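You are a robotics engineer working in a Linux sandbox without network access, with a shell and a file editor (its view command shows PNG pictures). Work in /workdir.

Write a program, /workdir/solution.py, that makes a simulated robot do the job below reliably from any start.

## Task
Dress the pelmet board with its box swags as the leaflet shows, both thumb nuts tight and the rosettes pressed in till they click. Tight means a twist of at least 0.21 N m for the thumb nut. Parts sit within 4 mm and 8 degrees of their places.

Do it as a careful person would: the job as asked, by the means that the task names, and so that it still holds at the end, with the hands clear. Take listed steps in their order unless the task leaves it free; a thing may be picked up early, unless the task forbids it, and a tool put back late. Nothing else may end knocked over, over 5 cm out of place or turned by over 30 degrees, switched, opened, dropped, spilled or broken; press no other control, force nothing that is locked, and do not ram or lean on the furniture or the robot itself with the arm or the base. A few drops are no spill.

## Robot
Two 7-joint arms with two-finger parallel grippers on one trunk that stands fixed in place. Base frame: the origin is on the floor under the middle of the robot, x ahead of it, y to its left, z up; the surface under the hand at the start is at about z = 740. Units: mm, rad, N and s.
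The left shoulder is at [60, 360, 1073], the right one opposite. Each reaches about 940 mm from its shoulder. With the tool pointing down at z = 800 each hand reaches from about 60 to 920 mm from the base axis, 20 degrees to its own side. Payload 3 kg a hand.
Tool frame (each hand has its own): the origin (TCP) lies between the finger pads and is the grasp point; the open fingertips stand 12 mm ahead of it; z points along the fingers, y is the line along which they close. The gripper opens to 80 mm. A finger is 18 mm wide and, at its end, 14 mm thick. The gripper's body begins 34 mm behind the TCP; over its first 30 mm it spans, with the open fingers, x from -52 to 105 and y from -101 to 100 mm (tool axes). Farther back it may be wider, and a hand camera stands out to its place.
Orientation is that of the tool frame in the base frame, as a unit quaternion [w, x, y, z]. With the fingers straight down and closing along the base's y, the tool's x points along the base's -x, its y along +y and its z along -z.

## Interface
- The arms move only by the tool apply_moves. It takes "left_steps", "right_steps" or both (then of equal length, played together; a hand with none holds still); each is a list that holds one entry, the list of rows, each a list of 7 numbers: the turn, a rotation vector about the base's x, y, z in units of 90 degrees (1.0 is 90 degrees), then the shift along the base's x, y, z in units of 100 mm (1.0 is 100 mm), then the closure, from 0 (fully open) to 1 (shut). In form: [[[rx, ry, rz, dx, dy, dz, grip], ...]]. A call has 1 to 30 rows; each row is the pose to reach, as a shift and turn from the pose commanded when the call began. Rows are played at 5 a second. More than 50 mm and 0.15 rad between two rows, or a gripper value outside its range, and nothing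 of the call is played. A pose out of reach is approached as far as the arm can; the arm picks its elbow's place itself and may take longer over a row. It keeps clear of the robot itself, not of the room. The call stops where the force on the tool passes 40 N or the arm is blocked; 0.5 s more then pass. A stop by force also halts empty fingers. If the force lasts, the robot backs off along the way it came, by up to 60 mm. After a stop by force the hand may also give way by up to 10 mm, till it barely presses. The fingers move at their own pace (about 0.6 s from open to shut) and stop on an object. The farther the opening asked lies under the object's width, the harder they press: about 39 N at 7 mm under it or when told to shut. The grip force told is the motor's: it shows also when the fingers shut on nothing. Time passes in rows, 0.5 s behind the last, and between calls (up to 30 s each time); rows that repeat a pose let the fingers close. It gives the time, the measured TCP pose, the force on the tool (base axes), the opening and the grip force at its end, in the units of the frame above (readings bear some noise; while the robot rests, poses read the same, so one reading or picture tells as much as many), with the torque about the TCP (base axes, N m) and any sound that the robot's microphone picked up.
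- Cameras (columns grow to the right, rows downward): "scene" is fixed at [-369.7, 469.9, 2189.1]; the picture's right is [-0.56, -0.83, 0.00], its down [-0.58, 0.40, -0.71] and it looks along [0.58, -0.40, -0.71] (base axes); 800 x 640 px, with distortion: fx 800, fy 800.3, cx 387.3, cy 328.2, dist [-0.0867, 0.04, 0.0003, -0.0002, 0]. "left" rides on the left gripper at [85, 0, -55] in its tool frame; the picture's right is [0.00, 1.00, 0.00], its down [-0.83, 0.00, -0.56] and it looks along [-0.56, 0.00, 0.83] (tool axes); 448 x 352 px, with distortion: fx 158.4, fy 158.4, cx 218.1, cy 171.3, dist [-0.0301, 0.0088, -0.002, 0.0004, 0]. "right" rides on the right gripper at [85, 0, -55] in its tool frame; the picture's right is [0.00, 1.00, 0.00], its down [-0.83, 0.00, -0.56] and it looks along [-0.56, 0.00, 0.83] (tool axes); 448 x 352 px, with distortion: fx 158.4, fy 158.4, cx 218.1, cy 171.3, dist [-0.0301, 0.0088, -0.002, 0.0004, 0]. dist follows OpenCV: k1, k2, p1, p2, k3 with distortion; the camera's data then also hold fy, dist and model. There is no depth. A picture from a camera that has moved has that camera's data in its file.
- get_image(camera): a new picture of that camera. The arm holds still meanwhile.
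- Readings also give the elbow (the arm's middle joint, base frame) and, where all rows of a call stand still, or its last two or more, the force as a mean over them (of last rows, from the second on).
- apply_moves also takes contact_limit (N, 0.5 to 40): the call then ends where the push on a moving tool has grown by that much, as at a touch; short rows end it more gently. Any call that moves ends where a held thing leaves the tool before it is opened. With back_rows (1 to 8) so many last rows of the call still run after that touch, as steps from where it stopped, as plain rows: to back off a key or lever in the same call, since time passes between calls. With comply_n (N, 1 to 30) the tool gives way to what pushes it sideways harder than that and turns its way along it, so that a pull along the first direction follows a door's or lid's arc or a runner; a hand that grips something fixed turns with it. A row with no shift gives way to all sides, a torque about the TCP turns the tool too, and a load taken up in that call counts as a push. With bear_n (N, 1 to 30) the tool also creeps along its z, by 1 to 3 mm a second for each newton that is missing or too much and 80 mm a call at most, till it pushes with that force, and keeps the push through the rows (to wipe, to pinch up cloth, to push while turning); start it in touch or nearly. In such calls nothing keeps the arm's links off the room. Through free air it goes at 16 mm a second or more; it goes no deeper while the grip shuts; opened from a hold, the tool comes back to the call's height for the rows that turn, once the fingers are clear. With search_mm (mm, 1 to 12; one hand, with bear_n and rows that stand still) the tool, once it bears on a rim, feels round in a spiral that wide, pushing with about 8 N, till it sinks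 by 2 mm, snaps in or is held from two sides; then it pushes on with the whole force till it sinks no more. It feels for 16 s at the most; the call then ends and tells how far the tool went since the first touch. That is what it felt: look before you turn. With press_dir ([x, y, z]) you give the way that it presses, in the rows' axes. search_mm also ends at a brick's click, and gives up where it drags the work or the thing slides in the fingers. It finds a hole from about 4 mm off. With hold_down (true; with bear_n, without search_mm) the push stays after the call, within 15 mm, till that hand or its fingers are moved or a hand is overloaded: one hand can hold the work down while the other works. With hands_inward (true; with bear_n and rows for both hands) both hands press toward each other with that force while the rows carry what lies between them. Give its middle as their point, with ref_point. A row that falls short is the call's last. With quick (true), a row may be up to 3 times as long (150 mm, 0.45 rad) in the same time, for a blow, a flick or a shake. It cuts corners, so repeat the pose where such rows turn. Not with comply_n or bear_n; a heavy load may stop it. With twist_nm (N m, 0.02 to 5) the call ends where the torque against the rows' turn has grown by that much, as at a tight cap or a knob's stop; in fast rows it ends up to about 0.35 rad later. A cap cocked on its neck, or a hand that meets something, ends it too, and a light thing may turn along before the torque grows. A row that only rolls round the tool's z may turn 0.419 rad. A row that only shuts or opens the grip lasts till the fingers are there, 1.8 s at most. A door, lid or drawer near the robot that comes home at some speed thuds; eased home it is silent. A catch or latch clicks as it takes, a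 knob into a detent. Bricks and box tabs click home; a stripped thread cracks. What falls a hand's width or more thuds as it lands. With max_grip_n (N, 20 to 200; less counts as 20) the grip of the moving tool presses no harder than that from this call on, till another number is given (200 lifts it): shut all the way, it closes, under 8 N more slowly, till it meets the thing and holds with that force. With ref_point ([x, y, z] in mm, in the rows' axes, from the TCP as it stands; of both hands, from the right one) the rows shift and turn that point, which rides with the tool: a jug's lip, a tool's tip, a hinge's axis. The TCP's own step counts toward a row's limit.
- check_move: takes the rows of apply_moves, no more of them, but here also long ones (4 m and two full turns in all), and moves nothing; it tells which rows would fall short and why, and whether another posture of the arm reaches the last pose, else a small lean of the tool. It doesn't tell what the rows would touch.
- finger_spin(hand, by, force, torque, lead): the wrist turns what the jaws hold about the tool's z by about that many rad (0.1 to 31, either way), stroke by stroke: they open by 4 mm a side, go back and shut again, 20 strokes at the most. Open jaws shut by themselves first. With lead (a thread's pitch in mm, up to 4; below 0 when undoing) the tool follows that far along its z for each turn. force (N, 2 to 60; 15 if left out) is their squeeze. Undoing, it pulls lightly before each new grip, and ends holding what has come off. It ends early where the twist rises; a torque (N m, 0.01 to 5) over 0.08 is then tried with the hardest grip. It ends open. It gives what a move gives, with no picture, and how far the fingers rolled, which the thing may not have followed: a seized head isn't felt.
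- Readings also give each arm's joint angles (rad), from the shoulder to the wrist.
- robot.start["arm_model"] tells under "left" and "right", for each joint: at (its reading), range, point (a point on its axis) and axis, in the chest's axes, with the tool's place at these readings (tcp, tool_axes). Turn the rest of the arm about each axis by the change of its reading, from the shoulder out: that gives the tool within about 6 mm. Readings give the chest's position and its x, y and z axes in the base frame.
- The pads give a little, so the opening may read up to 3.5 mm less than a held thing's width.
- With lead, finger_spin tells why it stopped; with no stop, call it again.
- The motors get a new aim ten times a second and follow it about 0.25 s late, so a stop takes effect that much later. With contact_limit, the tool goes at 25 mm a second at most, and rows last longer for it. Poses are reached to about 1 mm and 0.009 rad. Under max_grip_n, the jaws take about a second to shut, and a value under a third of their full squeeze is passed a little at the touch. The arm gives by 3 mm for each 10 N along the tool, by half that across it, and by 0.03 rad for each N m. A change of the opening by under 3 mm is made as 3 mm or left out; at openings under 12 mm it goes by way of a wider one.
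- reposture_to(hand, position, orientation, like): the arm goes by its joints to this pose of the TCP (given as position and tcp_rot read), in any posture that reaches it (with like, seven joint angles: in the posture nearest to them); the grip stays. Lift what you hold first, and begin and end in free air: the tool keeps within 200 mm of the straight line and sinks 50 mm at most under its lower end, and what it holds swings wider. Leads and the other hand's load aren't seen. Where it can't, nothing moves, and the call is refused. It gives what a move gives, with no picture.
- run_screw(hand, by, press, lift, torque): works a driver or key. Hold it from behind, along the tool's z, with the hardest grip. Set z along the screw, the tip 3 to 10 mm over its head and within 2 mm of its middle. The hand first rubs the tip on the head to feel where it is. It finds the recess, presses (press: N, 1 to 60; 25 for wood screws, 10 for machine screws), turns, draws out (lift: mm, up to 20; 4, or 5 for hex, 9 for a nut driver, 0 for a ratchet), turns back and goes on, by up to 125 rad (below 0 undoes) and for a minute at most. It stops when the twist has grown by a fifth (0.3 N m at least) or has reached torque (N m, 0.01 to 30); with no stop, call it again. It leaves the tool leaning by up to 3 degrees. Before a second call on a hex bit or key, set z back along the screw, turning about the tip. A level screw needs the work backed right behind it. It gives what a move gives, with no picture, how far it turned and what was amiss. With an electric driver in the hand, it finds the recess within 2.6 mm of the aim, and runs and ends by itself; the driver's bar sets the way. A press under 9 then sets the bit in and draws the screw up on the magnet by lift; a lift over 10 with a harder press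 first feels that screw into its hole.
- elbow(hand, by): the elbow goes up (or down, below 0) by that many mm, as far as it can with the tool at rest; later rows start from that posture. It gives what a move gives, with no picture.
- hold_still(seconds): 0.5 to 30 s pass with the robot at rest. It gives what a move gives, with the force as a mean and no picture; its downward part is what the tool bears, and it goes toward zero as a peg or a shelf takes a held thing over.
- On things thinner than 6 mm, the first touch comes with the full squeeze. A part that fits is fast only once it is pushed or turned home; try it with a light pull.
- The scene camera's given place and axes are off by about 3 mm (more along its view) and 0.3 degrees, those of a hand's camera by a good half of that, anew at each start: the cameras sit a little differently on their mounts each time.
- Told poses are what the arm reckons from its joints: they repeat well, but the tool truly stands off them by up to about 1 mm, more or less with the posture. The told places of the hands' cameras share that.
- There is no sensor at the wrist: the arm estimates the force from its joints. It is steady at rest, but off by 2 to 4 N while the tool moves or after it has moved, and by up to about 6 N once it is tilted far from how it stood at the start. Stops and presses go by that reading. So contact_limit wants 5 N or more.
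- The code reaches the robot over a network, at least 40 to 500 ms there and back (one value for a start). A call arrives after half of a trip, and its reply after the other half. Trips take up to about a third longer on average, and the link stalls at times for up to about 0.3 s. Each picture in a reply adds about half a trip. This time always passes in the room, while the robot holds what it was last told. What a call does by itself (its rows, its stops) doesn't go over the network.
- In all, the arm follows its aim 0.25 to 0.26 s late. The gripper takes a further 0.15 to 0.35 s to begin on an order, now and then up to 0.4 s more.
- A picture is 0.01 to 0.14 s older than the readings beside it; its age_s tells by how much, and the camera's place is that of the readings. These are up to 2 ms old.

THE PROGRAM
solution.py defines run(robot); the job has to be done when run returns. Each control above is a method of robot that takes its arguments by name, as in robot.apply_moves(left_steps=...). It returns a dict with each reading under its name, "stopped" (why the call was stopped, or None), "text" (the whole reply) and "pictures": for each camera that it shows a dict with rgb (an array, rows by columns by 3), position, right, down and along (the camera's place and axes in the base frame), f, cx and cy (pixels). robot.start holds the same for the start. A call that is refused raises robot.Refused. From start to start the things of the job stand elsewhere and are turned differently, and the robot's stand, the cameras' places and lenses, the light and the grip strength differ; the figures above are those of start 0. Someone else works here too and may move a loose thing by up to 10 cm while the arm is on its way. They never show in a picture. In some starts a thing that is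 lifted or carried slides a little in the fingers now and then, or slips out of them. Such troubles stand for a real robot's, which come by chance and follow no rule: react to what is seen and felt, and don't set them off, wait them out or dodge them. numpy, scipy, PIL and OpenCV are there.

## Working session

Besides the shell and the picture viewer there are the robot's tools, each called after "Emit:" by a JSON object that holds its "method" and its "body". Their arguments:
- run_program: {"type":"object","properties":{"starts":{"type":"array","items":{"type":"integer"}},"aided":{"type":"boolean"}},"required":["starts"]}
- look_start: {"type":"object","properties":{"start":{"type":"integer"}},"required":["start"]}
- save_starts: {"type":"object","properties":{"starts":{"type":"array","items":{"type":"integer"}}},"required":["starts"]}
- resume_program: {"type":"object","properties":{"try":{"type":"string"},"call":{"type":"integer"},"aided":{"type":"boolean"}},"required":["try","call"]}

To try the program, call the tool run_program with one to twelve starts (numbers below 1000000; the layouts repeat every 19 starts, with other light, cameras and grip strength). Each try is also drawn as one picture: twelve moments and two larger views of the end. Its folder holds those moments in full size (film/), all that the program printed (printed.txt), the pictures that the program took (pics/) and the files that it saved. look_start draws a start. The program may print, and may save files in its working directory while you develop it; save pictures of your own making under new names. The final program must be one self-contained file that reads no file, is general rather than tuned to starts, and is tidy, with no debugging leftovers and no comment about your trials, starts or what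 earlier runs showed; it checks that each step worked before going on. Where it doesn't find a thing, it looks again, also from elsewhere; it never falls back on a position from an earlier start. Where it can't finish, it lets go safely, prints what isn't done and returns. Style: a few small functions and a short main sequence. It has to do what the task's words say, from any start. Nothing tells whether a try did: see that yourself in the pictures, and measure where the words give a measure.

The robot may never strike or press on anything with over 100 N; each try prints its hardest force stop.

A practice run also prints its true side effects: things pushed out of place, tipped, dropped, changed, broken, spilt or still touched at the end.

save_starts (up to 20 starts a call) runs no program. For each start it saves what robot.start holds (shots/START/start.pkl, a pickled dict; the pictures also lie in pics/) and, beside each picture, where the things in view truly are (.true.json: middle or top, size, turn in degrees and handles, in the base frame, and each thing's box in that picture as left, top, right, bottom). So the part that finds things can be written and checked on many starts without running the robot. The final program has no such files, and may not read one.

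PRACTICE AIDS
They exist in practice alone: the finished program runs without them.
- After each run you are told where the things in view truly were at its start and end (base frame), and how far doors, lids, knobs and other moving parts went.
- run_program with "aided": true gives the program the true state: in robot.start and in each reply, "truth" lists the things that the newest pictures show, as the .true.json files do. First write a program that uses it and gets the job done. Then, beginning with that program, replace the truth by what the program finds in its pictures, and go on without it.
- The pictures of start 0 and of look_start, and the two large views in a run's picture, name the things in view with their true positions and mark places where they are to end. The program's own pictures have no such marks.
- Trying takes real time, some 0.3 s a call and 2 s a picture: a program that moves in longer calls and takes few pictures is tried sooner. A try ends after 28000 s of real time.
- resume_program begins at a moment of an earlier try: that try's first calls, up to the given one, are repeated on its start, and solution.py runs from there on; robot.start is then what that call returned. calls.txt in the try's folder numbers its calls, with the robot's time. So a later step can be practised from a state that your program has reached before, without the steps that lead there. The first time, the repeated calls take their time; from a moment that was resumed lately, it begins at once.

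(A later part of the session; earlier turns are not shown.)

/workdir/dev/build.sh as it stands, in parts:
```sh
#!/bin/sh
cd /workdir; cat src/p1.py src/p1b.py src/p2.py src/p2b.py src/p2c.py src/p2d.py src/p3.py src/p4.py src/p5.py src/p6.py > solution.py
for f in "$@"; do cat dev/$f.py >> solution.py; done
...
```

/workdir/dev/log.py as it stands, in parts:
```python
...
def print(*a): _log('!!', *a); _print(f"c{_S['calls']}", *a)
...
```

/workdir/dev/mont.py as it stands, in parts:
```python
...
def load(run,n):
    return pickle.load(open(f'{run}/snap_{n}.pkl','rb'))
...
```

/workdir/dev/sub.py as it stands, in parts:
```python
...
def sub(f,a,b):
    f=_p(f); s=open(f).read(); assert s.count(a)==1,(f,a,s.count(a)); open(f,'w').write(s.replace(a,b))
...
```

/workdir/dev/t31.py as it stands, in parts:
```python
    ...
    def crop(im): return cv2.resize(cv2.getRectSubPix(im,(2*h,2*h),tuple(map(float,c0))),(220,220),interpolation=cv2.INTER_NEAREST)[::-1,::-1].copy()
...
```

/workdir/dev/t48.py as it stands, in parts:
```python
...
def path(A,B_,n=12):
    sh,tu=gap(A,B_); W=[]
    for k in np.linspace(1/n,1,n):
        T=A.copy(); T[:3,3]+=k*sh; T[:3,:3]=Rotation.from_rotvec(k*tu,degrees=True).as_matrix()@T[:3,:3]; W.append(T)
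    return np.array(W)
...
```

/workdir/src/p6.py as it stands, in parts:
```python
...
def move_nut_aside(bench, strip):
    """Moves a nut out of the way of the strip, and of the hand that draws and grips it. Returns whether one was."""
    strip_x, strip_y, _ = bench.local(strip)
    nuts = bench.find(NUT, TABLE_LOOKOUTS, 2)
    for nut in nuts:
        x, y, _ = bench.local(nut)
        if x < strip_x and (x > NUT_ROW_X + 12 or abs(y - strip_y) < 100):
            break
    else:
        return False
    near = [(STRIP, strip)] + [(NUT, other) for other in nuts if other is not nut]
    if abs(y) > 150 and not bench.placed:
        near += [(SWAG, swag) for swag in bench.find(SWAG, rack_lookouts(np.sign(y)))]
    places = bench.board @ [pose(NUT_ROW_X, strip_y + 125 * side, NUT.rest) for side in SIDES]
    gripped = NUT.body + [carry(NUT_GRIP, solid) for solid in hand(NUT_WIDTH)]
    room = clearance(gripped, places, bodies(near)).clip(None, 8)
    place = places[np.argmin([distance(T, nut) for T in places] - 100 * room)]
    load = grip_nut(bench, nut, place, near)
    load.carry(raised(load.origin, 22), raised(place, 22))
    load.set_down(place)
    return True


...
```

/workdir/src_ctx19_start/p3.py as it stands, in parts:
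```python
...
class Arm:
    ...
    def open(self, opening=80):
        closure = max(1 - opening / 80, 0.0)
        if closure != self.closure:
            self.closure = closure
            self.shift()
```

Emit:
{"method": "resume_program", "body": {"try": "093_start319", "call": 392, "aided": true}}

```text
start 319: the program ran to its end; ended at 1095 s after 221 calls; force stops 0; side effects: none; picture: runs/094_start319/film.png
truly, at the start (base frame, mm): sample swag middle [581.0, -249.0, 815.0], turned -135.0 degrees; sample swag middle [37.0, -793.0, 815.0], turned -135.0 degrees; pleated tail middle [632.0, -405.0, 832.0], turned -135.0 degrees; pleated tail middle [193.0, -844.0, 832.0], turned -135.0 degrees; fabric bell middle [701.0, -334.0, 858.0], turned -135.0 degrees; cover strip middle [365.0, -569.0, 756.0], turned -137.0 degrees; thumb nut middle [324.0, -480.0, 747.0], turned -151.0 degrees; gold rosette middle [146.0, -930.0, 814.0], turned -135.0 degrees; thumb nut middle [244.0, -556.0, 747.0], turned -119.0 degrees; gold rosette middle [95.0, -980.0, 814.0], turned -135.0 degrees
truly, at the end (base frame, mm): sample swag middle [488.0, -540.0, 870.0], turned -135.0 degrees; sample swag middle [327.0, -701.0, 870.0], turned -135.0 degrees; pleated tail middle [549.0, -475.0, 851.0], turned -135.0 degrees; pleated tail middle [263.0, -760.0, 851.0], turned -135.0 degrees; fabric bell middle [404.0, -617.0, 877.0], turned -135.0 degrees; cover strip middle [425.0, -637.0, 943.0], turned -135.0 degrees; thumb nut middle [512.0, -569.0, 964.0], turned -23.0 degrees; thumb nut middle [356.0, -724.0, 964.0], turned -113.0 degrees; pelmet leaflet middle [650.0, -862.0, 973.0], turned -135.0 degrees
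c161 the thumb nut is no longer as it was gripped; 7 more tries
```

```bash
cd /workdir; sed -n '/== set_nut/,$p' runs/094_start319/log.txt | cut -c1-175 | grep -v "search" | sed -n '14,52p'; python3 - <<'E'
from PIL import Image
import glob
fs=sorted(glob.glob('runs/093_start304/pics/*.png'))
print(' '.join(f.split('/')[-1][:-4] for f in fs[50:100]))
E
```

```text
  c161 v37 measure at  moved [-0.65 -0.09  0.05 -0.01 -0.01 -0.01] [0.35 0.5 ]
  c161 v37 measure at  moved [-1.31 -0.08 -0.57  0.    0.01 -0.  ] [0.21 0.5 ]
  c161 v37 measure at  moved [-0.02  0.09 -0.51 -0.   -0.07  0.01] [0.31 0.05]
  c161 v37 measure at  moved [-1.01  0.12 -1.33 -0.02 -0.42  0.  ] [0.58 0.65]
  c161 v37 measure at  moved [-1.02  0.09 -1.1  -0.02 -0.46 -0.  ] [0.62 0.6 ]
  c161 v37 measure at  moved [ 1.34  0.06 -0.1  -0.01 -0.05  0.01] [0.23 0.7 ]
  c161 v37 measure at  moved [ 1.2   0.05  0.83 -0.   -0.2  -0.01] [0.58 0.25]
  c161 v37 measure at  moved [-0.76  0.09 -0.89 -0.02 -0.32 -0.  ] [0.58 0.65]
  c161 v37 measure at  moved [-1.24 -0.05 -1.25 -0.   -0.56 -0.01] [0.54 0.65]
!! the thumb nut is no longer as it was gripped; 7 more tries
  c167 t1000 r sink/apply_ [-193.87  125.04 -168.6    -0.11   -0.04   -0.03] F [0.3, -0.5, 1.4] o 27.4  row 20 (right hand): touch 
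  c168 t1002 r open/apply_ [-193.87  125.04 -168.6    -0.11   -0.04   -0.03] F [0.2, -0.2, 1.3] o 38.5   
  c170 t1005 r open/apply_ [-194.51  124.83 -139.      0.04   -0.11   -0.03] F [-0.9, -0.3, -1.5] o 79.9   
      TRUTH thumb nut [ 373. -408.  747.  -23.    0.] tool [ 323.77 -535.14 1034.96]
  c177 v39 home_in at [-195.08 -120.65 -170.7    -0.     -0.     -0.08] moved [ 1.24  1.37  0.22 -0.   -0.   -0.08] [1.  0.8]
  c178 t1025 r open/apply_ [-196.2  -121.81 -123.8     0.11    0.04   -0.03] F [0.8, -0.2, -0.7] o 47.0   
  c180 t1029 r open/apply_ [-195.14 -120.75 -168.4     0.11    0.04   -0.03] F [0.4, -0.7, -0.3] o 27.4   
      TRUTH thumb nut [ 357. -724.  991. -113.    0.] tool [ 356.69 -724.54 1000.08]
  c185 v40 measure at  moved [-0.24 -0.01 -0.04  0.01 -0.09 -0.01] [0.96 0.6 ]
  c185 v40 see_strip at [27.69 -0.53 23.55 -0.01 -0.    0.24] moved [ 0.39 -0.53  1.25 -0.01 -0.    0.24] [1.   0.   0.62 0.   0.8 ]
  c191 t1046 r sink/apply_ [  27.24 -109.93   48.1    -0.11   -0.04    0.08] F [-0.8, 0.5, -1.0] o 27.4  row 13 (right hand): touch 
  c192 t1047 r open/apply_ [  27.17 -109.86   48.1    -0.11   -0.04    0.08] F [-0.3, 0.5, -0.8] o 38.5   
      TRUTH thumb nut [ 356. -724.  964. -113.    0.] tool [ 357.06 -724.53 1017.53]
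  c194 v41 check_placed at [  27.86 -110.04   44.94   -0.     -0.02    0.23] moved [-0.29  0.48 -0.93  0.01 -0.01 -0.01] [0.95 0.85]
== set_nut [1] call 194
  c195 t1051 r open/apply_ [  27.74 -110.14   92.8    -0.11   -0.04    0.08] F [-1.8, -0.6, -0.8] o 79.9   
  c202 v43 home_in at [-184.59  124.65 -170.74   -0.      0.     -0.08] moved [ 0.52  0.38  0.22 -0.    0.   -0.08] [0.95 1.  ]
  c203 t1069 r open/apply_ [-184.68  124.05 -123.4     0.      0.     -0.03] F [1.3, 0.4, 2.5] o 47.0   
  c205 t1073 r open/apply_ [-184.61  124.4  -168.3     0.      0.     -0.03] F [-1.3, 0.7, 0.6] o 27.4   
      TRUTH thumb nut [ 512. -569.  990.  -23.    0.] tool [ 512.48 -568.86  999.05]
  c210 v44 measure at  moved [-0.49  0.01 -0.12  0.01 -0.22 -0.01] [0.96 0.6 ]
  c210 v44 see_strip at [27.35 -0.08 23.43 -0.   -0.    0.25] moved [ 0.05 -0.08  1.13 -0.   -0.    0.25] [0.99 0.5  0.   0.7  0.  ]
  c217 t1092 r sink/apply_ [ 27.1  109.98  48.2   -0.06  -0.15   0.08] F [-1.5, 2.1, 5.2] o 27.4   
  c218 t1093 r open/apply_ [ 27.17 109.91  48.2   -0.06  -0.15   0.08] F [-0.5, 0.7, -1.9] o 38.5   
      TRUTH thumb nut [ 512. -569.  964.  -23.    0.] tool [ 511.74 -568.62 1014.8 ]
  c220 v45 check_placed at [ 26.92 109.83  45.99  -0.01   0.02   0.25] moved [ 0.06 -0.09  0.27 -0.01  0.02 -0.01] [0.86 1.  ]
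314_right 319_right 322_right 331_right 340_right 345_right 356_right 360_right 363_right 377_right 382_left 385_right 388_left 391_right 394_left 398_right 410_right 419_right 431_left 436_right 440_left 443_right 446_left 449_right 452_left 454_left 458_right 462_right 464_right 467_right 471_right 475_right 478_right 482_left 485_right 488_left 491_right 494_left 496_left 500_right 503_right 505_right 509_right 513_right 517_right 520_right 523_left 526_right 529_left 532_right
```

View /workdir/runs/093_start304/film.png

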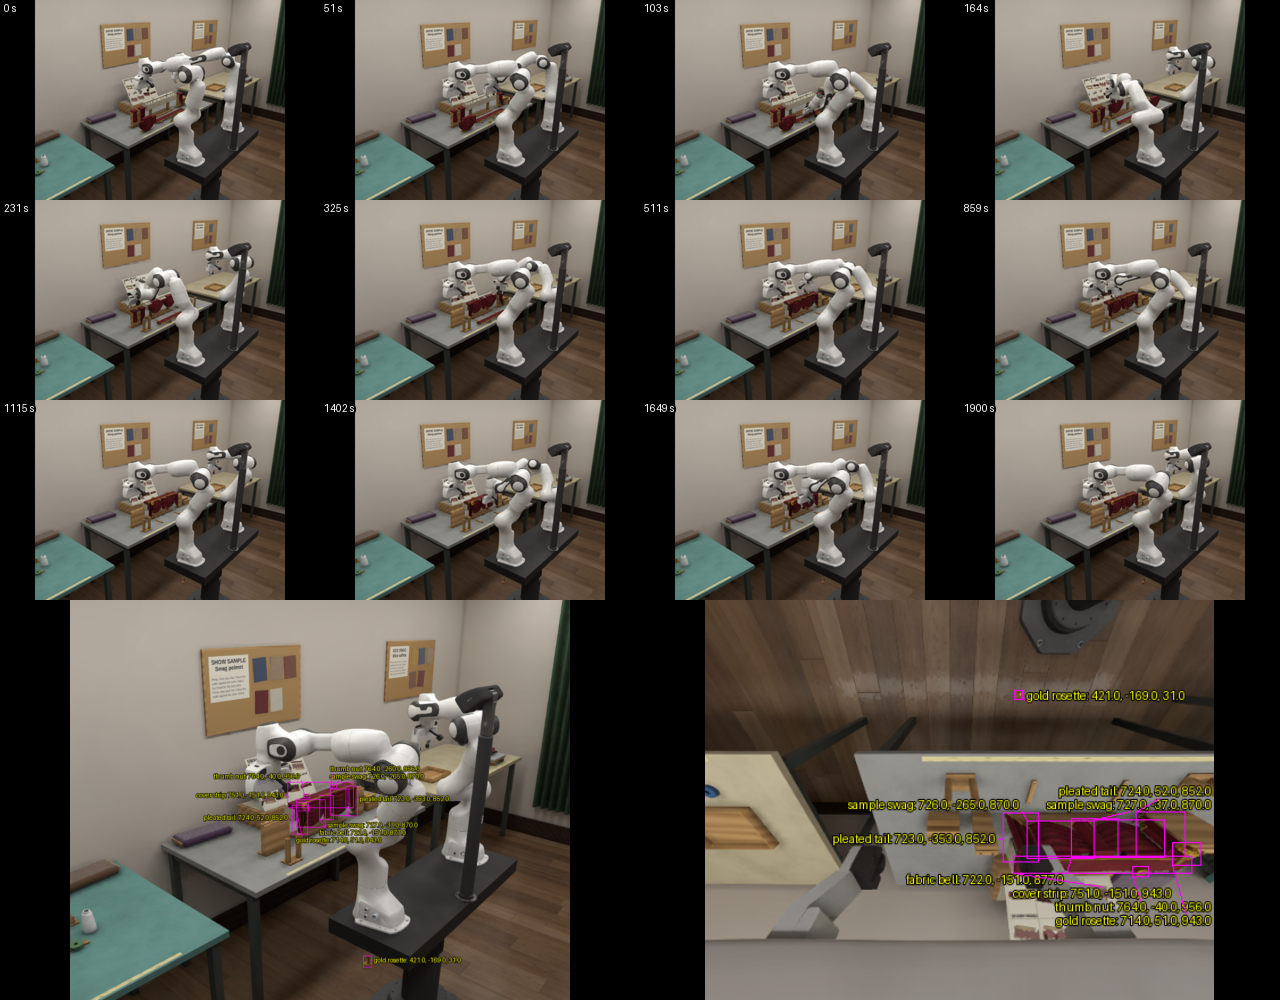

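```bash
cd /workdir; sed -n '/== set_nut/,$p' runs/094_start319/log.txt | cut -c1-175 | grep -v "search" | sed -n '1,14p'; python3 - <<'E'
import pickle, numpy as np
from PIL import Image
ims=[Image.fromarray(pickle.load(open(f'runs/094_start319/v{n:03d}.pkl','rb'))['pic']['rgb']).crop((150,160,290,270)).resize((560,440),Image.LANCZOS) for n in (37,40,44)]
W=Image.new('RGB',(560*3,440))
for i,im in enumerate(ims): W.paste(im,(560*i,0))
W.save('view/a.png')
E
cat src/p1b.py | sed -n '1,100p'
```

```text
== set_nut [-1] call 138
  c139 t938 r open/apply_ [ 13.81 -59.02  71.9   -0.17   0.07  90.03] F [0.8, -1.0, -1.8] o 79.5   
  c146 v35 home_in at [-194.59  124.11 -170.93   -0.     -0.     -0.08] moved [ 2.41 -0.32  0.01 -0.   -0.   -0.08] [0.64 0.6 ]
  c147 t958 r open/apply_ [-195.99  124.05 -123.6    -0.26    0.02   -0.13] F [-0.1, 0.3, -1.0] o 46.6   
  c149 t963 r open/apply_ [-194.58  123.77 -168.6     0.51   -0.04    0.08] F [-0.2, -0.3, -0.1] o 27.4   
      TRUTH thumb nut [ 358. -726.  993.  -16.   42.] tool [ 357.05 -724.48  998.46]
  c154 v36 measure at  moved [-1.05  0.14 -1.24 -0.01 -0.33  0.03] [0.58 0.8 ]
  c154 v36 see_strip at [27.56 -0.02 23.29 -0.01 -0.    0.23] moved [ 0.26 -0.02  0.99 -0.01 -0.    0.23] [0.99 0.   0.58 0.   0.8 ]
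  c157 t977 r sink/apply_ [  28.02 -110.14   53.5     0.32    0.13    0.23] F [-0.4, -1.2, -1.5] o 27.4  row 10 (right hand): touch 
  c158 t984 r bear/apply_ [  29.36 -107.67   52.6     0.14    0.56    0.18] F [-0.9, -1.2, 1.1] o 27.4  row 9 (right hand): it sank and bears again, or is held from two sides 
      TRUTH thumb nut [ 358. -726.  994.  -15.   44.] tool [ 357.43 -725.07  999.25]
  c161 v37 measure at  moved [-1.24  0.01 -1.23  0.01 -0.27  0.02] [0.58 0.7 ]
  c161 v37 measure at  moved [-0.53  0.09 -0.86 -0.01 -0.28  0.02] [0.38 0.25]
  c161 v37 measure at  moved [-0.65 -0.09  0.05 -0.01 -0.01 -0.01] [0.35 0.5 ]
# rest and yaws: the height of its origin and the turns that it may have where it is stored.
# body and rack: convex solids. cloth: the red of its drape.
Kind = namedtuple('Kind', 'name shape rest body cloth rack yaws', defaults=(None, (), range(-40, 41, 5)))


def drapery(name, rest, length, depth, pitch, drape, cloth, rack):
    """A swag, tail or bell. The origin is on top of the plate that it hangs by, between the holes."""
    plate = box((11.2 - depth, 11.2), (-length / 2, length / 2), (0, -11.2))
    holes = [Outline(ring(0, side * pitch / 2, 0, 4.3), 'lit red', -1) for side in SIDES]
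    return Kind(name, [Outline(plate, 'red', 1)] + holes, rest, [drape, plate], cloth, rack)


def moved(T, shape):
    return [outline._replace(points=carry(T, outline.points)) for outline in shape]


def slab(xs, corners):
    return np.array([(x, y, z) for x in xs for y, z in corners], float)


def round_brass(*levels):
    return Outline(np.vstack([ring(0, 0, z, radius) for z, radius in levels]), 'gold', 1)


def peg_shape(ys):
    levels = (0, 3.8), (7.3, 3.8), (9.5, 2.6)
    return [Outline(np.vstack([ring(0, y, z, r) for z, r in levels]), 'brown', 1) for y in ys]


def strip_shape(stud=0):
    """The origin is on top, between the round holes; studs may stand out of these."""
    bores = [np.vstack([ring(0, side * STUD_Y, 0, 4.6), ring(0, side * STUD_Y, stud, 3.7)]) for side in SIDES]
    sockets = [box((-4.2, 4.2), (-4.2, 4.2)) + (SOCKET_X, side * SOCKET_Y, 0) for side in SIDES]
    return [Outline(box((-39, 13), (-236.3, 236.3)), 'red', 1)] + [Outline(hole, 'red', -1) for hole in bores + sockets]


def rosette_shape():
    """Arm, disc and button; the origin is on the arm, over its peg."""
    def upright(*rings):
        return np.vstack([ring(0, -8.2, x, r)[:, [2, 0, 1]] for x, r in rings])
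    return [Outline(box((-45, 7.4), (-6.9, 6.9)), 'gilt', 1),
            Outline(upright((-46.6, 20.5), (-51.6, 20.5)), 'gold', 1),
            Outline(upright((-55.4, 6.4), (-57.7, 3.8)), 'red', 1)]


# The board's frame has its origin on the ledge, in the middle of the row of pegs.
SIDES = 1, -1
LEDGE_Z = 924.6                      # above the floor
PEG_YS = [side * y for y in (18, 82, 146, 184, 220) for side in SIDES]
SWAG_Y, TAIL_Y = 114, 202
STUD_X, STUD_Y = 27.3, 110
SOCKET_X, SOCKET_Y = -24.8, 202.2    # the square holes, in the strip's frame
PLATE_SEAT, STRIP_SEAT = 11, 22.3    # heights of their tops over the ledge
NUT_SEAT, ROSETTE_SEAT = 15, 4       # heights of their tops over the strip

TABLE_Z = -184.6

SWAG_CLOTH = np.array([(x, y, z) for y in np.linspace(-109, 109, 7)
                       for x in (-15, y * y / 2100 - 26) for z in (-12, y * y / 165 - 130)])
SWAG_DRAPE = np.array([(x, y, z) for y in np.linspace(-111, 111, 7)
                       for x in (-13, y * y / 1250 - 31.5) for z in (-11, y * y / 185 - 131)])
TAIL_DRAPE = slab((-34, -24), [(-31.5, -11), (31.5, -11), (31.5, -168), (-31.5, -82)])
TAIL_CLOTH = slab((-32.5, -27), [(-28.5, -11), (29, -11), (29, -158), (-28.5, -80)])
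BELL_CONE = np.array([(-24 - depth * np.sin(a), width * np.cos(a), z) for a in np.linspace(0, np.pi, 5)
                      for depth, width, z in ((9, 19, -11), (16, 30, -111))])
SWAG_RACK = [box((-11, 11), (y - 11, y + 11), (0, -141)) for y in (-32, 32)] + [box((-11, 35), (-45, 45), (-132, -141))]
TALL_RACK = [box((-24, 11), (-32, 32), (0, -177)), box((-24, 32), (-32, 32), (-160, -177))]

SWAG = drapery('swag', -44.3, 104.4, 34, 64, SWAG_DRAPE, SWAG_CLOTH, SWAG_RACK)
BELL = drapery('bell', -8.3, 58, 48.4, 36, BELL_CONE, BELL_CONE, TALL_RACK)
TAILS = {side: drapery('tail', -8.3, 64.4, 50, 36, TAIL_DRAPE * (1, side, 1), TAIL_CLOTH * (1, side, 1), TALL_RACK)
         for side in SIDES}
STRIP = Kind('cover strip', strip_shape(), -164, [box((-39, 13), (-236, 236), (0, -11))], yaws=range(-40, 41, 2))
UPTURNED_STRIP = STRIP._replace(shape=moved(pose(-26, yaw=180), STRIP.shape))
NUT_DISC, NUT_HOLE = round_brass((0, 14.7), (-9, 14.7)), Outline(ring(0, 0, 0, 3.8), 'lit gold', -1)
NUT = Kind('thumb nut', [NUT_DISC, NUT_HOLE], -171, [NUT_DISC.points[::2] * (1, 1, 4 / 3)], yaws=[0])
UPTURNED_NUT = NUT._replace(shape=[round_brass((0, 7.5), (-6.3, 14.7), (-15, 14.7)), NUT_HOLE])
STANDING_NUT = NUT._replace(shape=moved(pose(-4.5, pitch=-90), [NUT_DISC, round_brass((-7, 7), (-15, 7))]),
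                            yaws=range(0, 360, 15))
ROSETTE = Kind('rosette', rosette_shape(), -102.3,
               [box((-45, 7.4), (-6.9, 6.9), (0, -3)), rosette_shape()[1].points[::2],
                box((-3.7, 3.7), (-3.7, 3.7), (-3, -12.5))],
               rack=[box((-56, 16), (-36, 36), (-30, -83)), box((-38, 16), (-36, 36), (-3, -83))])
LEAFLET = Kind('leaflet', [], 0, [box((110, 200), (-300, 300), (-20, 400))])    # its red drawings are no parts

# The table, the board, its stand and the battens that the strip lies on.
FIXTURES = [box((-229, 600), (-700, 650), (TABLE_Z - 60, TABLE_Z)), box((-13, 70), (-238, 238), (-60, 12)),
            box((-12, 78), (-193, 193), (TABLE_Z, -169))]
FIXTURES += [box(xs, (side * y - half, side * y + half), zs) for side in SIDES for xs, y, half, zs in (
    ((20, 46), 140, 13, (-169, -60)), ((-144, -28), 146, 11, (TABLE_Z, -175)), ((23, 32), STUD_Y, 4, (12, 39)))]

PAD_RIM = np.array([(6.2, 51, 12.5), (6.0, 40.2, 12.2), (2.4, 37, 7.0), (-0.5, 37, 2.9),
                    (-6.2, 39.6, -5.4), (-6.3, 47.9, -5.6), (-1.0, 55.6, 2.1)])
OPEN_PADS = [Outline(PAD_RIM * (1, side, 1), 'dark', 1) for side in SIDES]    # in the tool's frame
FINGER = np.vstack([box((-9, 9), (0, 14), (12, -6)), box((-9, 9), (14, 36), [-34])])
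PALM = [box((-26, 26), (-101, 101), (-34, -105)), box((-54, 0), (-18, 18), (-40, -80)),
        box((62, 105), (-22, 22), (-38, -80)), box((0, 90), (-22, 22), (-70, -130)),
        box((-48, 48), (-48, 48), (-105, -220)), np.vstack([ring(-41, -41, z, 32)[::2] for z in (-108, -150)])]
PLAY = 18      # the fingers come in so much wider than the part
WAY_IN = 45    # and from so far off
```

View /workdir/view/a.png

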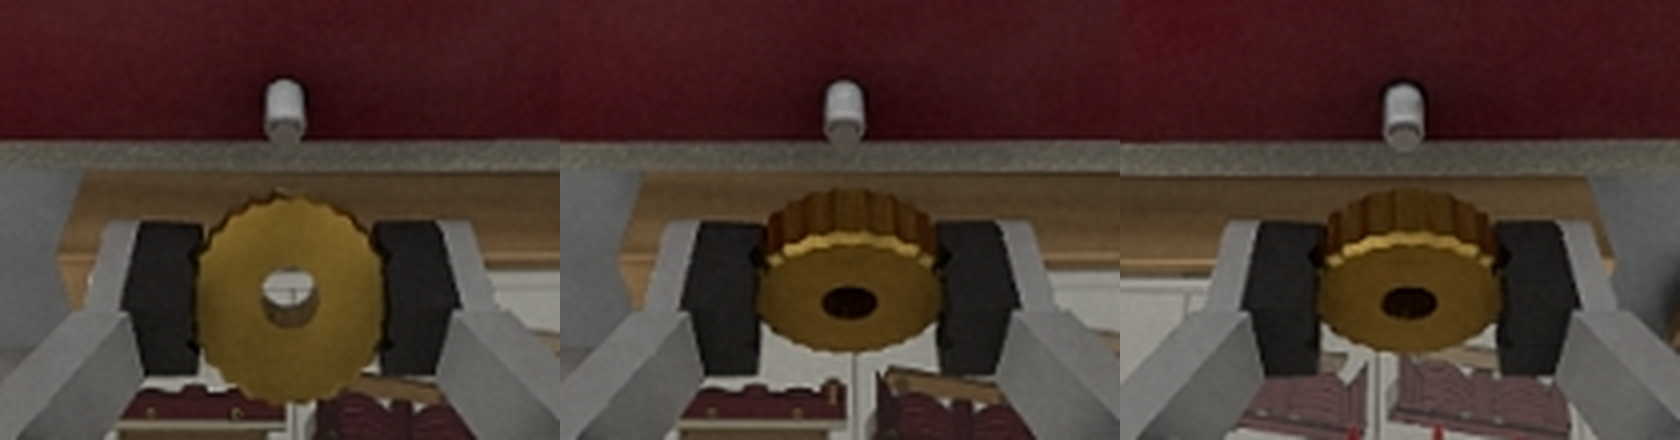

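```bash
cd /workdir; for r in 073 080 081 082; do for d in runs/${r}_start*; do [ -f $d/log.txt ] && awk -v d=$d '/^== /{step=$2} step=="set_nut" && /left the tool/ && /^  c/ && !/-14[5-7]\.[0-9]+ +-?0\./{print d, substr($0,1,62); n=4; next} n>0 && /search|home_in/{print "       ", substr($0,1,120); n--; if ($0 ~ /home_in/) n=0}' $d/log.txt; done; done
```

```text
runs/073_start237   c238 t454 r move/apply_ [-150.37  -60.49  -40.51    0.11   -
          c244 v47 search [-196.2  129.4   -0. ] [1. 1.] | [ -80.2 -154.6   -0. ] [0.4 0.1] | [-80.  153.8   0. ] [0.3 0.1]
          c247 v48 search [-196.   128.7   -0. ] [1. 1.] | [-77.2 159.4  -0. ] [0.2 0.4] | [-137.6  348.7   -0. ] [0.4 0. ]
          c250 v49 search [-196.2  129.8   -0. ] [1. 1.] | [-103.8 -160.1   -0. ] [0.1 0.4] | [-139.4 -350.8    0. ] [0.3 0. ]
          c253 v50 search [-196.4  129.6   -0.1] [1. 1.] | [ -26.1 -243.8    0. ] [0.2 0.4] | [-79.1 153.2  -0. ] [0.5 0. ]
runs/073_start245   c296 t728 r move/apply_ [-149.48   60.72   75.87   -0.02    
          c302 v60 search [-151.1   61.7    0. ] [1. 1.] | [ -87.  -153.1    0. ] [0.4 0.1] | [-83.  137.3  -0. ] [0.1 0.4]
          c305 v61 home_in at [-150.49   61.38 -170.92    0.      0.     -0.01] moved [ 0.59 -0.3   0.13  0.    0.   -0.01] [1. 
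runs/073_start246   c461 t977 r move/apply_ [-150.58  -60.14  -65.03    0.23    
          c467 v93 search [-196.   125.2   -0. ] [1. 1.] | [-119.6  -52.2    0. ] [1. 1.] | [ -79.8 -156.5    0. ] [0.2 0.3]
          c470 v94 home_in at [-194.8   125.28 -170.7     0.      0.     -0.03] moved [ 1.25  0.11  0.22  0.    0.   -0.03] [0.9
runs/080_start258   c413 t956 r move/apply_ [-93.29   6.01  74.54  -0.26   0.23 
          c419 v83 search [-197.2 -164.2   -0. ] [1. 1.] | [-104.3   62.7    0. ] [1. 1.] | [-80.  152.3   0. ] [0.4 0. ]
          c422 v84 home_in at [-196.16 -164.42 -170.7    -0.     -0.     -0.01] moved [ 1.01 -0.19  0.23 -0.   -0.   -0.01] [1. 
runs/080_start258   c468 t1223 r move/apply_ [-149.84   60.28  146.91    0.2    
          c473 v92 search [-152.3   60.2   -0. ] [1. 1.] | [ -85.1 -138.5   -0. ] [0.2 0.4] | [-114.  -138.5    0. ] [0.1 0.4]
          c476 v93 home_in at [-152.34   60.68 -170.78   -0.     -0.      0.02] moved [-0.04  0.5   0.19 -0.   -0.    0.02] [0.3
runs/080_start258   c509 t1324 l move/apply_ [-129.57   80.29 -118.5     0.09   
          c516 v96 search [-129.1   80.7   -0. ] [1. 1.] | [-85.5 135.9   0. ] [0.2 0.4] | [-110.6 -138.2    0. ] [0.1 0.5]
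          c519 v97 home_in at [-129.07   80.58 -170.81   -0.     -0.     -0.01] moved [ 0.02 -0.1   0.16 -0.   -0.   -0.01] [1. 
runs/080_start258   c526 t1364 r move/apply_ [-36.85  92.38  75.    -0.03  -0.  
          c532 v98 search [-67.6  82.2   0. ] [1. 1.] | [ -79.1 -137.8    0. ] [0.2 0.4] | [-80.2 152.2   0. ] [0.5 0. ]
          c535 v99 home_in at [ -66.44   82.66 -170.33   -0.     -0.     10.04] moved [ 1.26  0.24  0.62 -0.   -0.    0.04] [0.9
runs/081_start261   c305 t580 r move/apply_ [-150.64  -61.17   38.15    0.18   -
          c310 v60 search [-188.4  133.2   -0. ] [1. 1.] | [-150.4  -63.5    0. ] [1. 1.] | [ -77.9 -138.5   -0. ] [0.1 0.4]
          c313 v61 home_in at [-188.82  135.14 -170.68   -0.      0.     -0.1 ] moved [-0.42  1.99  0.29 -0.    0.   -0.1 ] [1. 
runs/081_start271   c281 t697 r move/apply_ [-150.19  -59.96  -33.64    0.02   -
          c286 v58 search [-170.5 -177.2   -0. ] [1. 1.] | [ -80.  -157.5    0. ] [0.2 0.4] | [-114.3 -136.8    0. ] [0.  0.4]
          c289 v59 home_in at [-170.13 -177.57 -170.67   -0.      0.     -0.07] moved [ 0.34 -0.34  0.23 -0.    0.   -0.07] [0.2
runs/082_start276   c224 t464 r move/apply_ [-150.88  -60.48   30.58    0.14   -
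          c229 v47 search [-195.4  131.3    0. ] [1. 1.] | [-149.9  -61.6    0. ] [1. 1.] | [-79.5 135.6  -0. ] [0.1 0.4]
          c232 v48 home_in at [-195.05  131.69 -170.77    0.      0.     -0.03] moved [ 0.37  0.4   0.16  0.    0.   -0.03] [1. 
runs/082_start276   c238 t495 r move/apply_ [-150.78   60.02   29.63    0.14   -
          c243 v49 search [-149.6  -61.6    0. ] [1. 1.] | [-149.7   58.2   -0. ] [1. 1.] | [ -79.7 -155.5   -0. ] [0.5 0. ]
          c246 v50 home_in at [-149.3    58.72 -170.83   -0.      0.     -0.01] moved [ 0.4   0.49  0.16 -0.    0.   -0.01] [1. 
runs/082_start283   c308 t726 r move/apply_ [-53.26  31.98  75.45  -0.1   -0.11 
          c314 v60 search [-73.5  46.3   0. ] [1. 1.] | [-116.3 -158.1    0. ] [0.1 0.4] | [-80.9 137.9  -0. ] [0.1 0.4]
          c317 v61 home_in at [ -75.33   46.81 -171.35    0.     -0.      0.01] moved [-1.81  0.47 -0.35  0.   -0.    0.01] [0.6
runs/082_start283   c350 t816 l move/apply_ [-130.04   80.13  116.96   -0.1     
          c356 v65 search [-116.7  113.5    0. ] [1. 1.] | [-116.5  154.6   -0. ] [0.5 0. ] | [-81.3 137.7   0. ] [0.1 0.4]
          c359 v66 search [-116.6  114.1   -0. ] [1. 1.] | [ -79.9 -155.7   -0. ] [0.4 0.4] | [-115.4 -137.2    0. ] [0.2 0.5]
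          c362 v67 search [-116.9  113.5   -0. ] [1. 1.] | [ -84. -137.   -0.] [0.2 0.4] | [-117.2 -136.8   -0. ] [0.1 0.4]
          c365 v68 search [-116.9  113.5    0. ] [1. 1.] | [-243.7  301.3    0. ] [0.2 0.4] | [-115.8 -137.1    0. ] [0.2 0.4]
runs/082_start285   c237 t418 r move/apply_ [-149.48   60.     -9.32   -0.21   -
          c242 v47 search [-195.5 -149.5   -0. ] [1. 1.] | [-185.3   76.3    0. ] [1. 1.] | [-79.8 153.4   0. ] [0.5 0. ]
          c245 v48 home_in at [-194.53 -148.32 -170.6    -0.      0.     -0.1 ] moved [ 0.98  1.19  0.3  -0.    0.   -0.1 ] [1. 
```

```bash
cd /workdir; python3 - <<'E'
import sys; sys.path.insert(0,'dev')
from sub import sub
sub('src/p6.py','"""Moves a nut out of the way of the strip, and of the hand that draws and grips it. Returns whether one was."""','"""Moves one nut out of the way of the strip and of the hand that grips it. Returns False if none is in the way."""')
E
dev/build.sh; cp solution.py dev/final_095.py; awk 'length>120' solution.py | wc -l; sed -n '/^def move_nut_aside/,/^def find_strip/p;/^def level_strip/,/^def strip_grip/p' solution.py
```

```text
1634 solution.py
0
def move_nut_aside(bench, strip):
    """Moves one nut out of the way of the strip and of the hand that grips it. Returns False if none is in the way."""
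    strip_x, strip_y, _ = bench.local(strip)
    nuts = bench.find(NUT, TABLE_LOOKOUTS, 2)
    for nut in nuts:
        x, y, _ = bench.local(nut)
        if x < strip_x and (x > NUT_ROW_X + 12 or abs(y - strip_y) < 100):
            break
    else:
        return False
    near = [(STRIP, strip)] + [(NUT, other) for other in nuts if other is not nut]
    if abs(y) > 150 and not bench.placed:
        near += [(SWAG, swag) for swag in bench.find(SWAG, rack_lookouts(np.sign(y)))]
    places = bench.board @ [pose(NUT_ROW_X, strip_y + 125 * side, NUT.rest) for side in SIDES]
    gripped = NUT.body + [carry(NUT_GRIP, solid) for solid in hand(NUT_WIDTH)]
    room = clearance(gripped, places, bodies(near)).clip(None, 8)
    place = places[np.argmin([distance(T, nut) for T in places] - 100 * room)]
    load = grip_nut(bench, nut, place, near)
    load.carry(raised(load.origin, 22), raised(place, 22))
    load.set_down(place)
    return True


def clear_nuts(bench, strip):
    """Moves the nuts aside as far as they can be had: a fallen strip may lie on them or against them."""
    for _ in range(2 * TRIES):
        with suppress(Lost):
            if not move_nut_aside(bench, strip):
                return


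def find_strip(bench):
def level_strip(bench, strip):
    """Takes a strip that has tipped off its battens with a deep grip, and lays it back on them."""
    grip = strip_grip(bench)
    strip = home_in(grip.arm, STRIP, strip, pose(-12, 0, 40) @ grip.tool)
    load = Load(STRIP, strip, grip._replace(tool=raised(grip.tool, -9), loose=True))
    place = bench.board @ pose(FRONT_X, np.clip(bench.local(strip)[1], -30, 30), STRIP.rest)
    load.carry(raised(strip, 18), raised(place, 18))
    load.set_down(place)


def free_strip(bench):
    """Brings the strip so far from the board that the hand can grip it under the hung parts."""
    for _ in range(3 * TRIES):
        strip = find_strip(bench)
        short, _, height = bench.local(strip) - (FRONT_X, 0, 0)
        if height > 0:
            return strip
        clear_nuts(bench, strip)
        if short < -4.5:
            level_strip(bench, strip)
        elif short > 3 or abs(heading(inv(bench.board) @ strip)) > 2.5:
            draw_forward(bench, strip)
        else:
            return strip
    raise Trouble('the strip does not come forward')


def strip_grip(bench):
```

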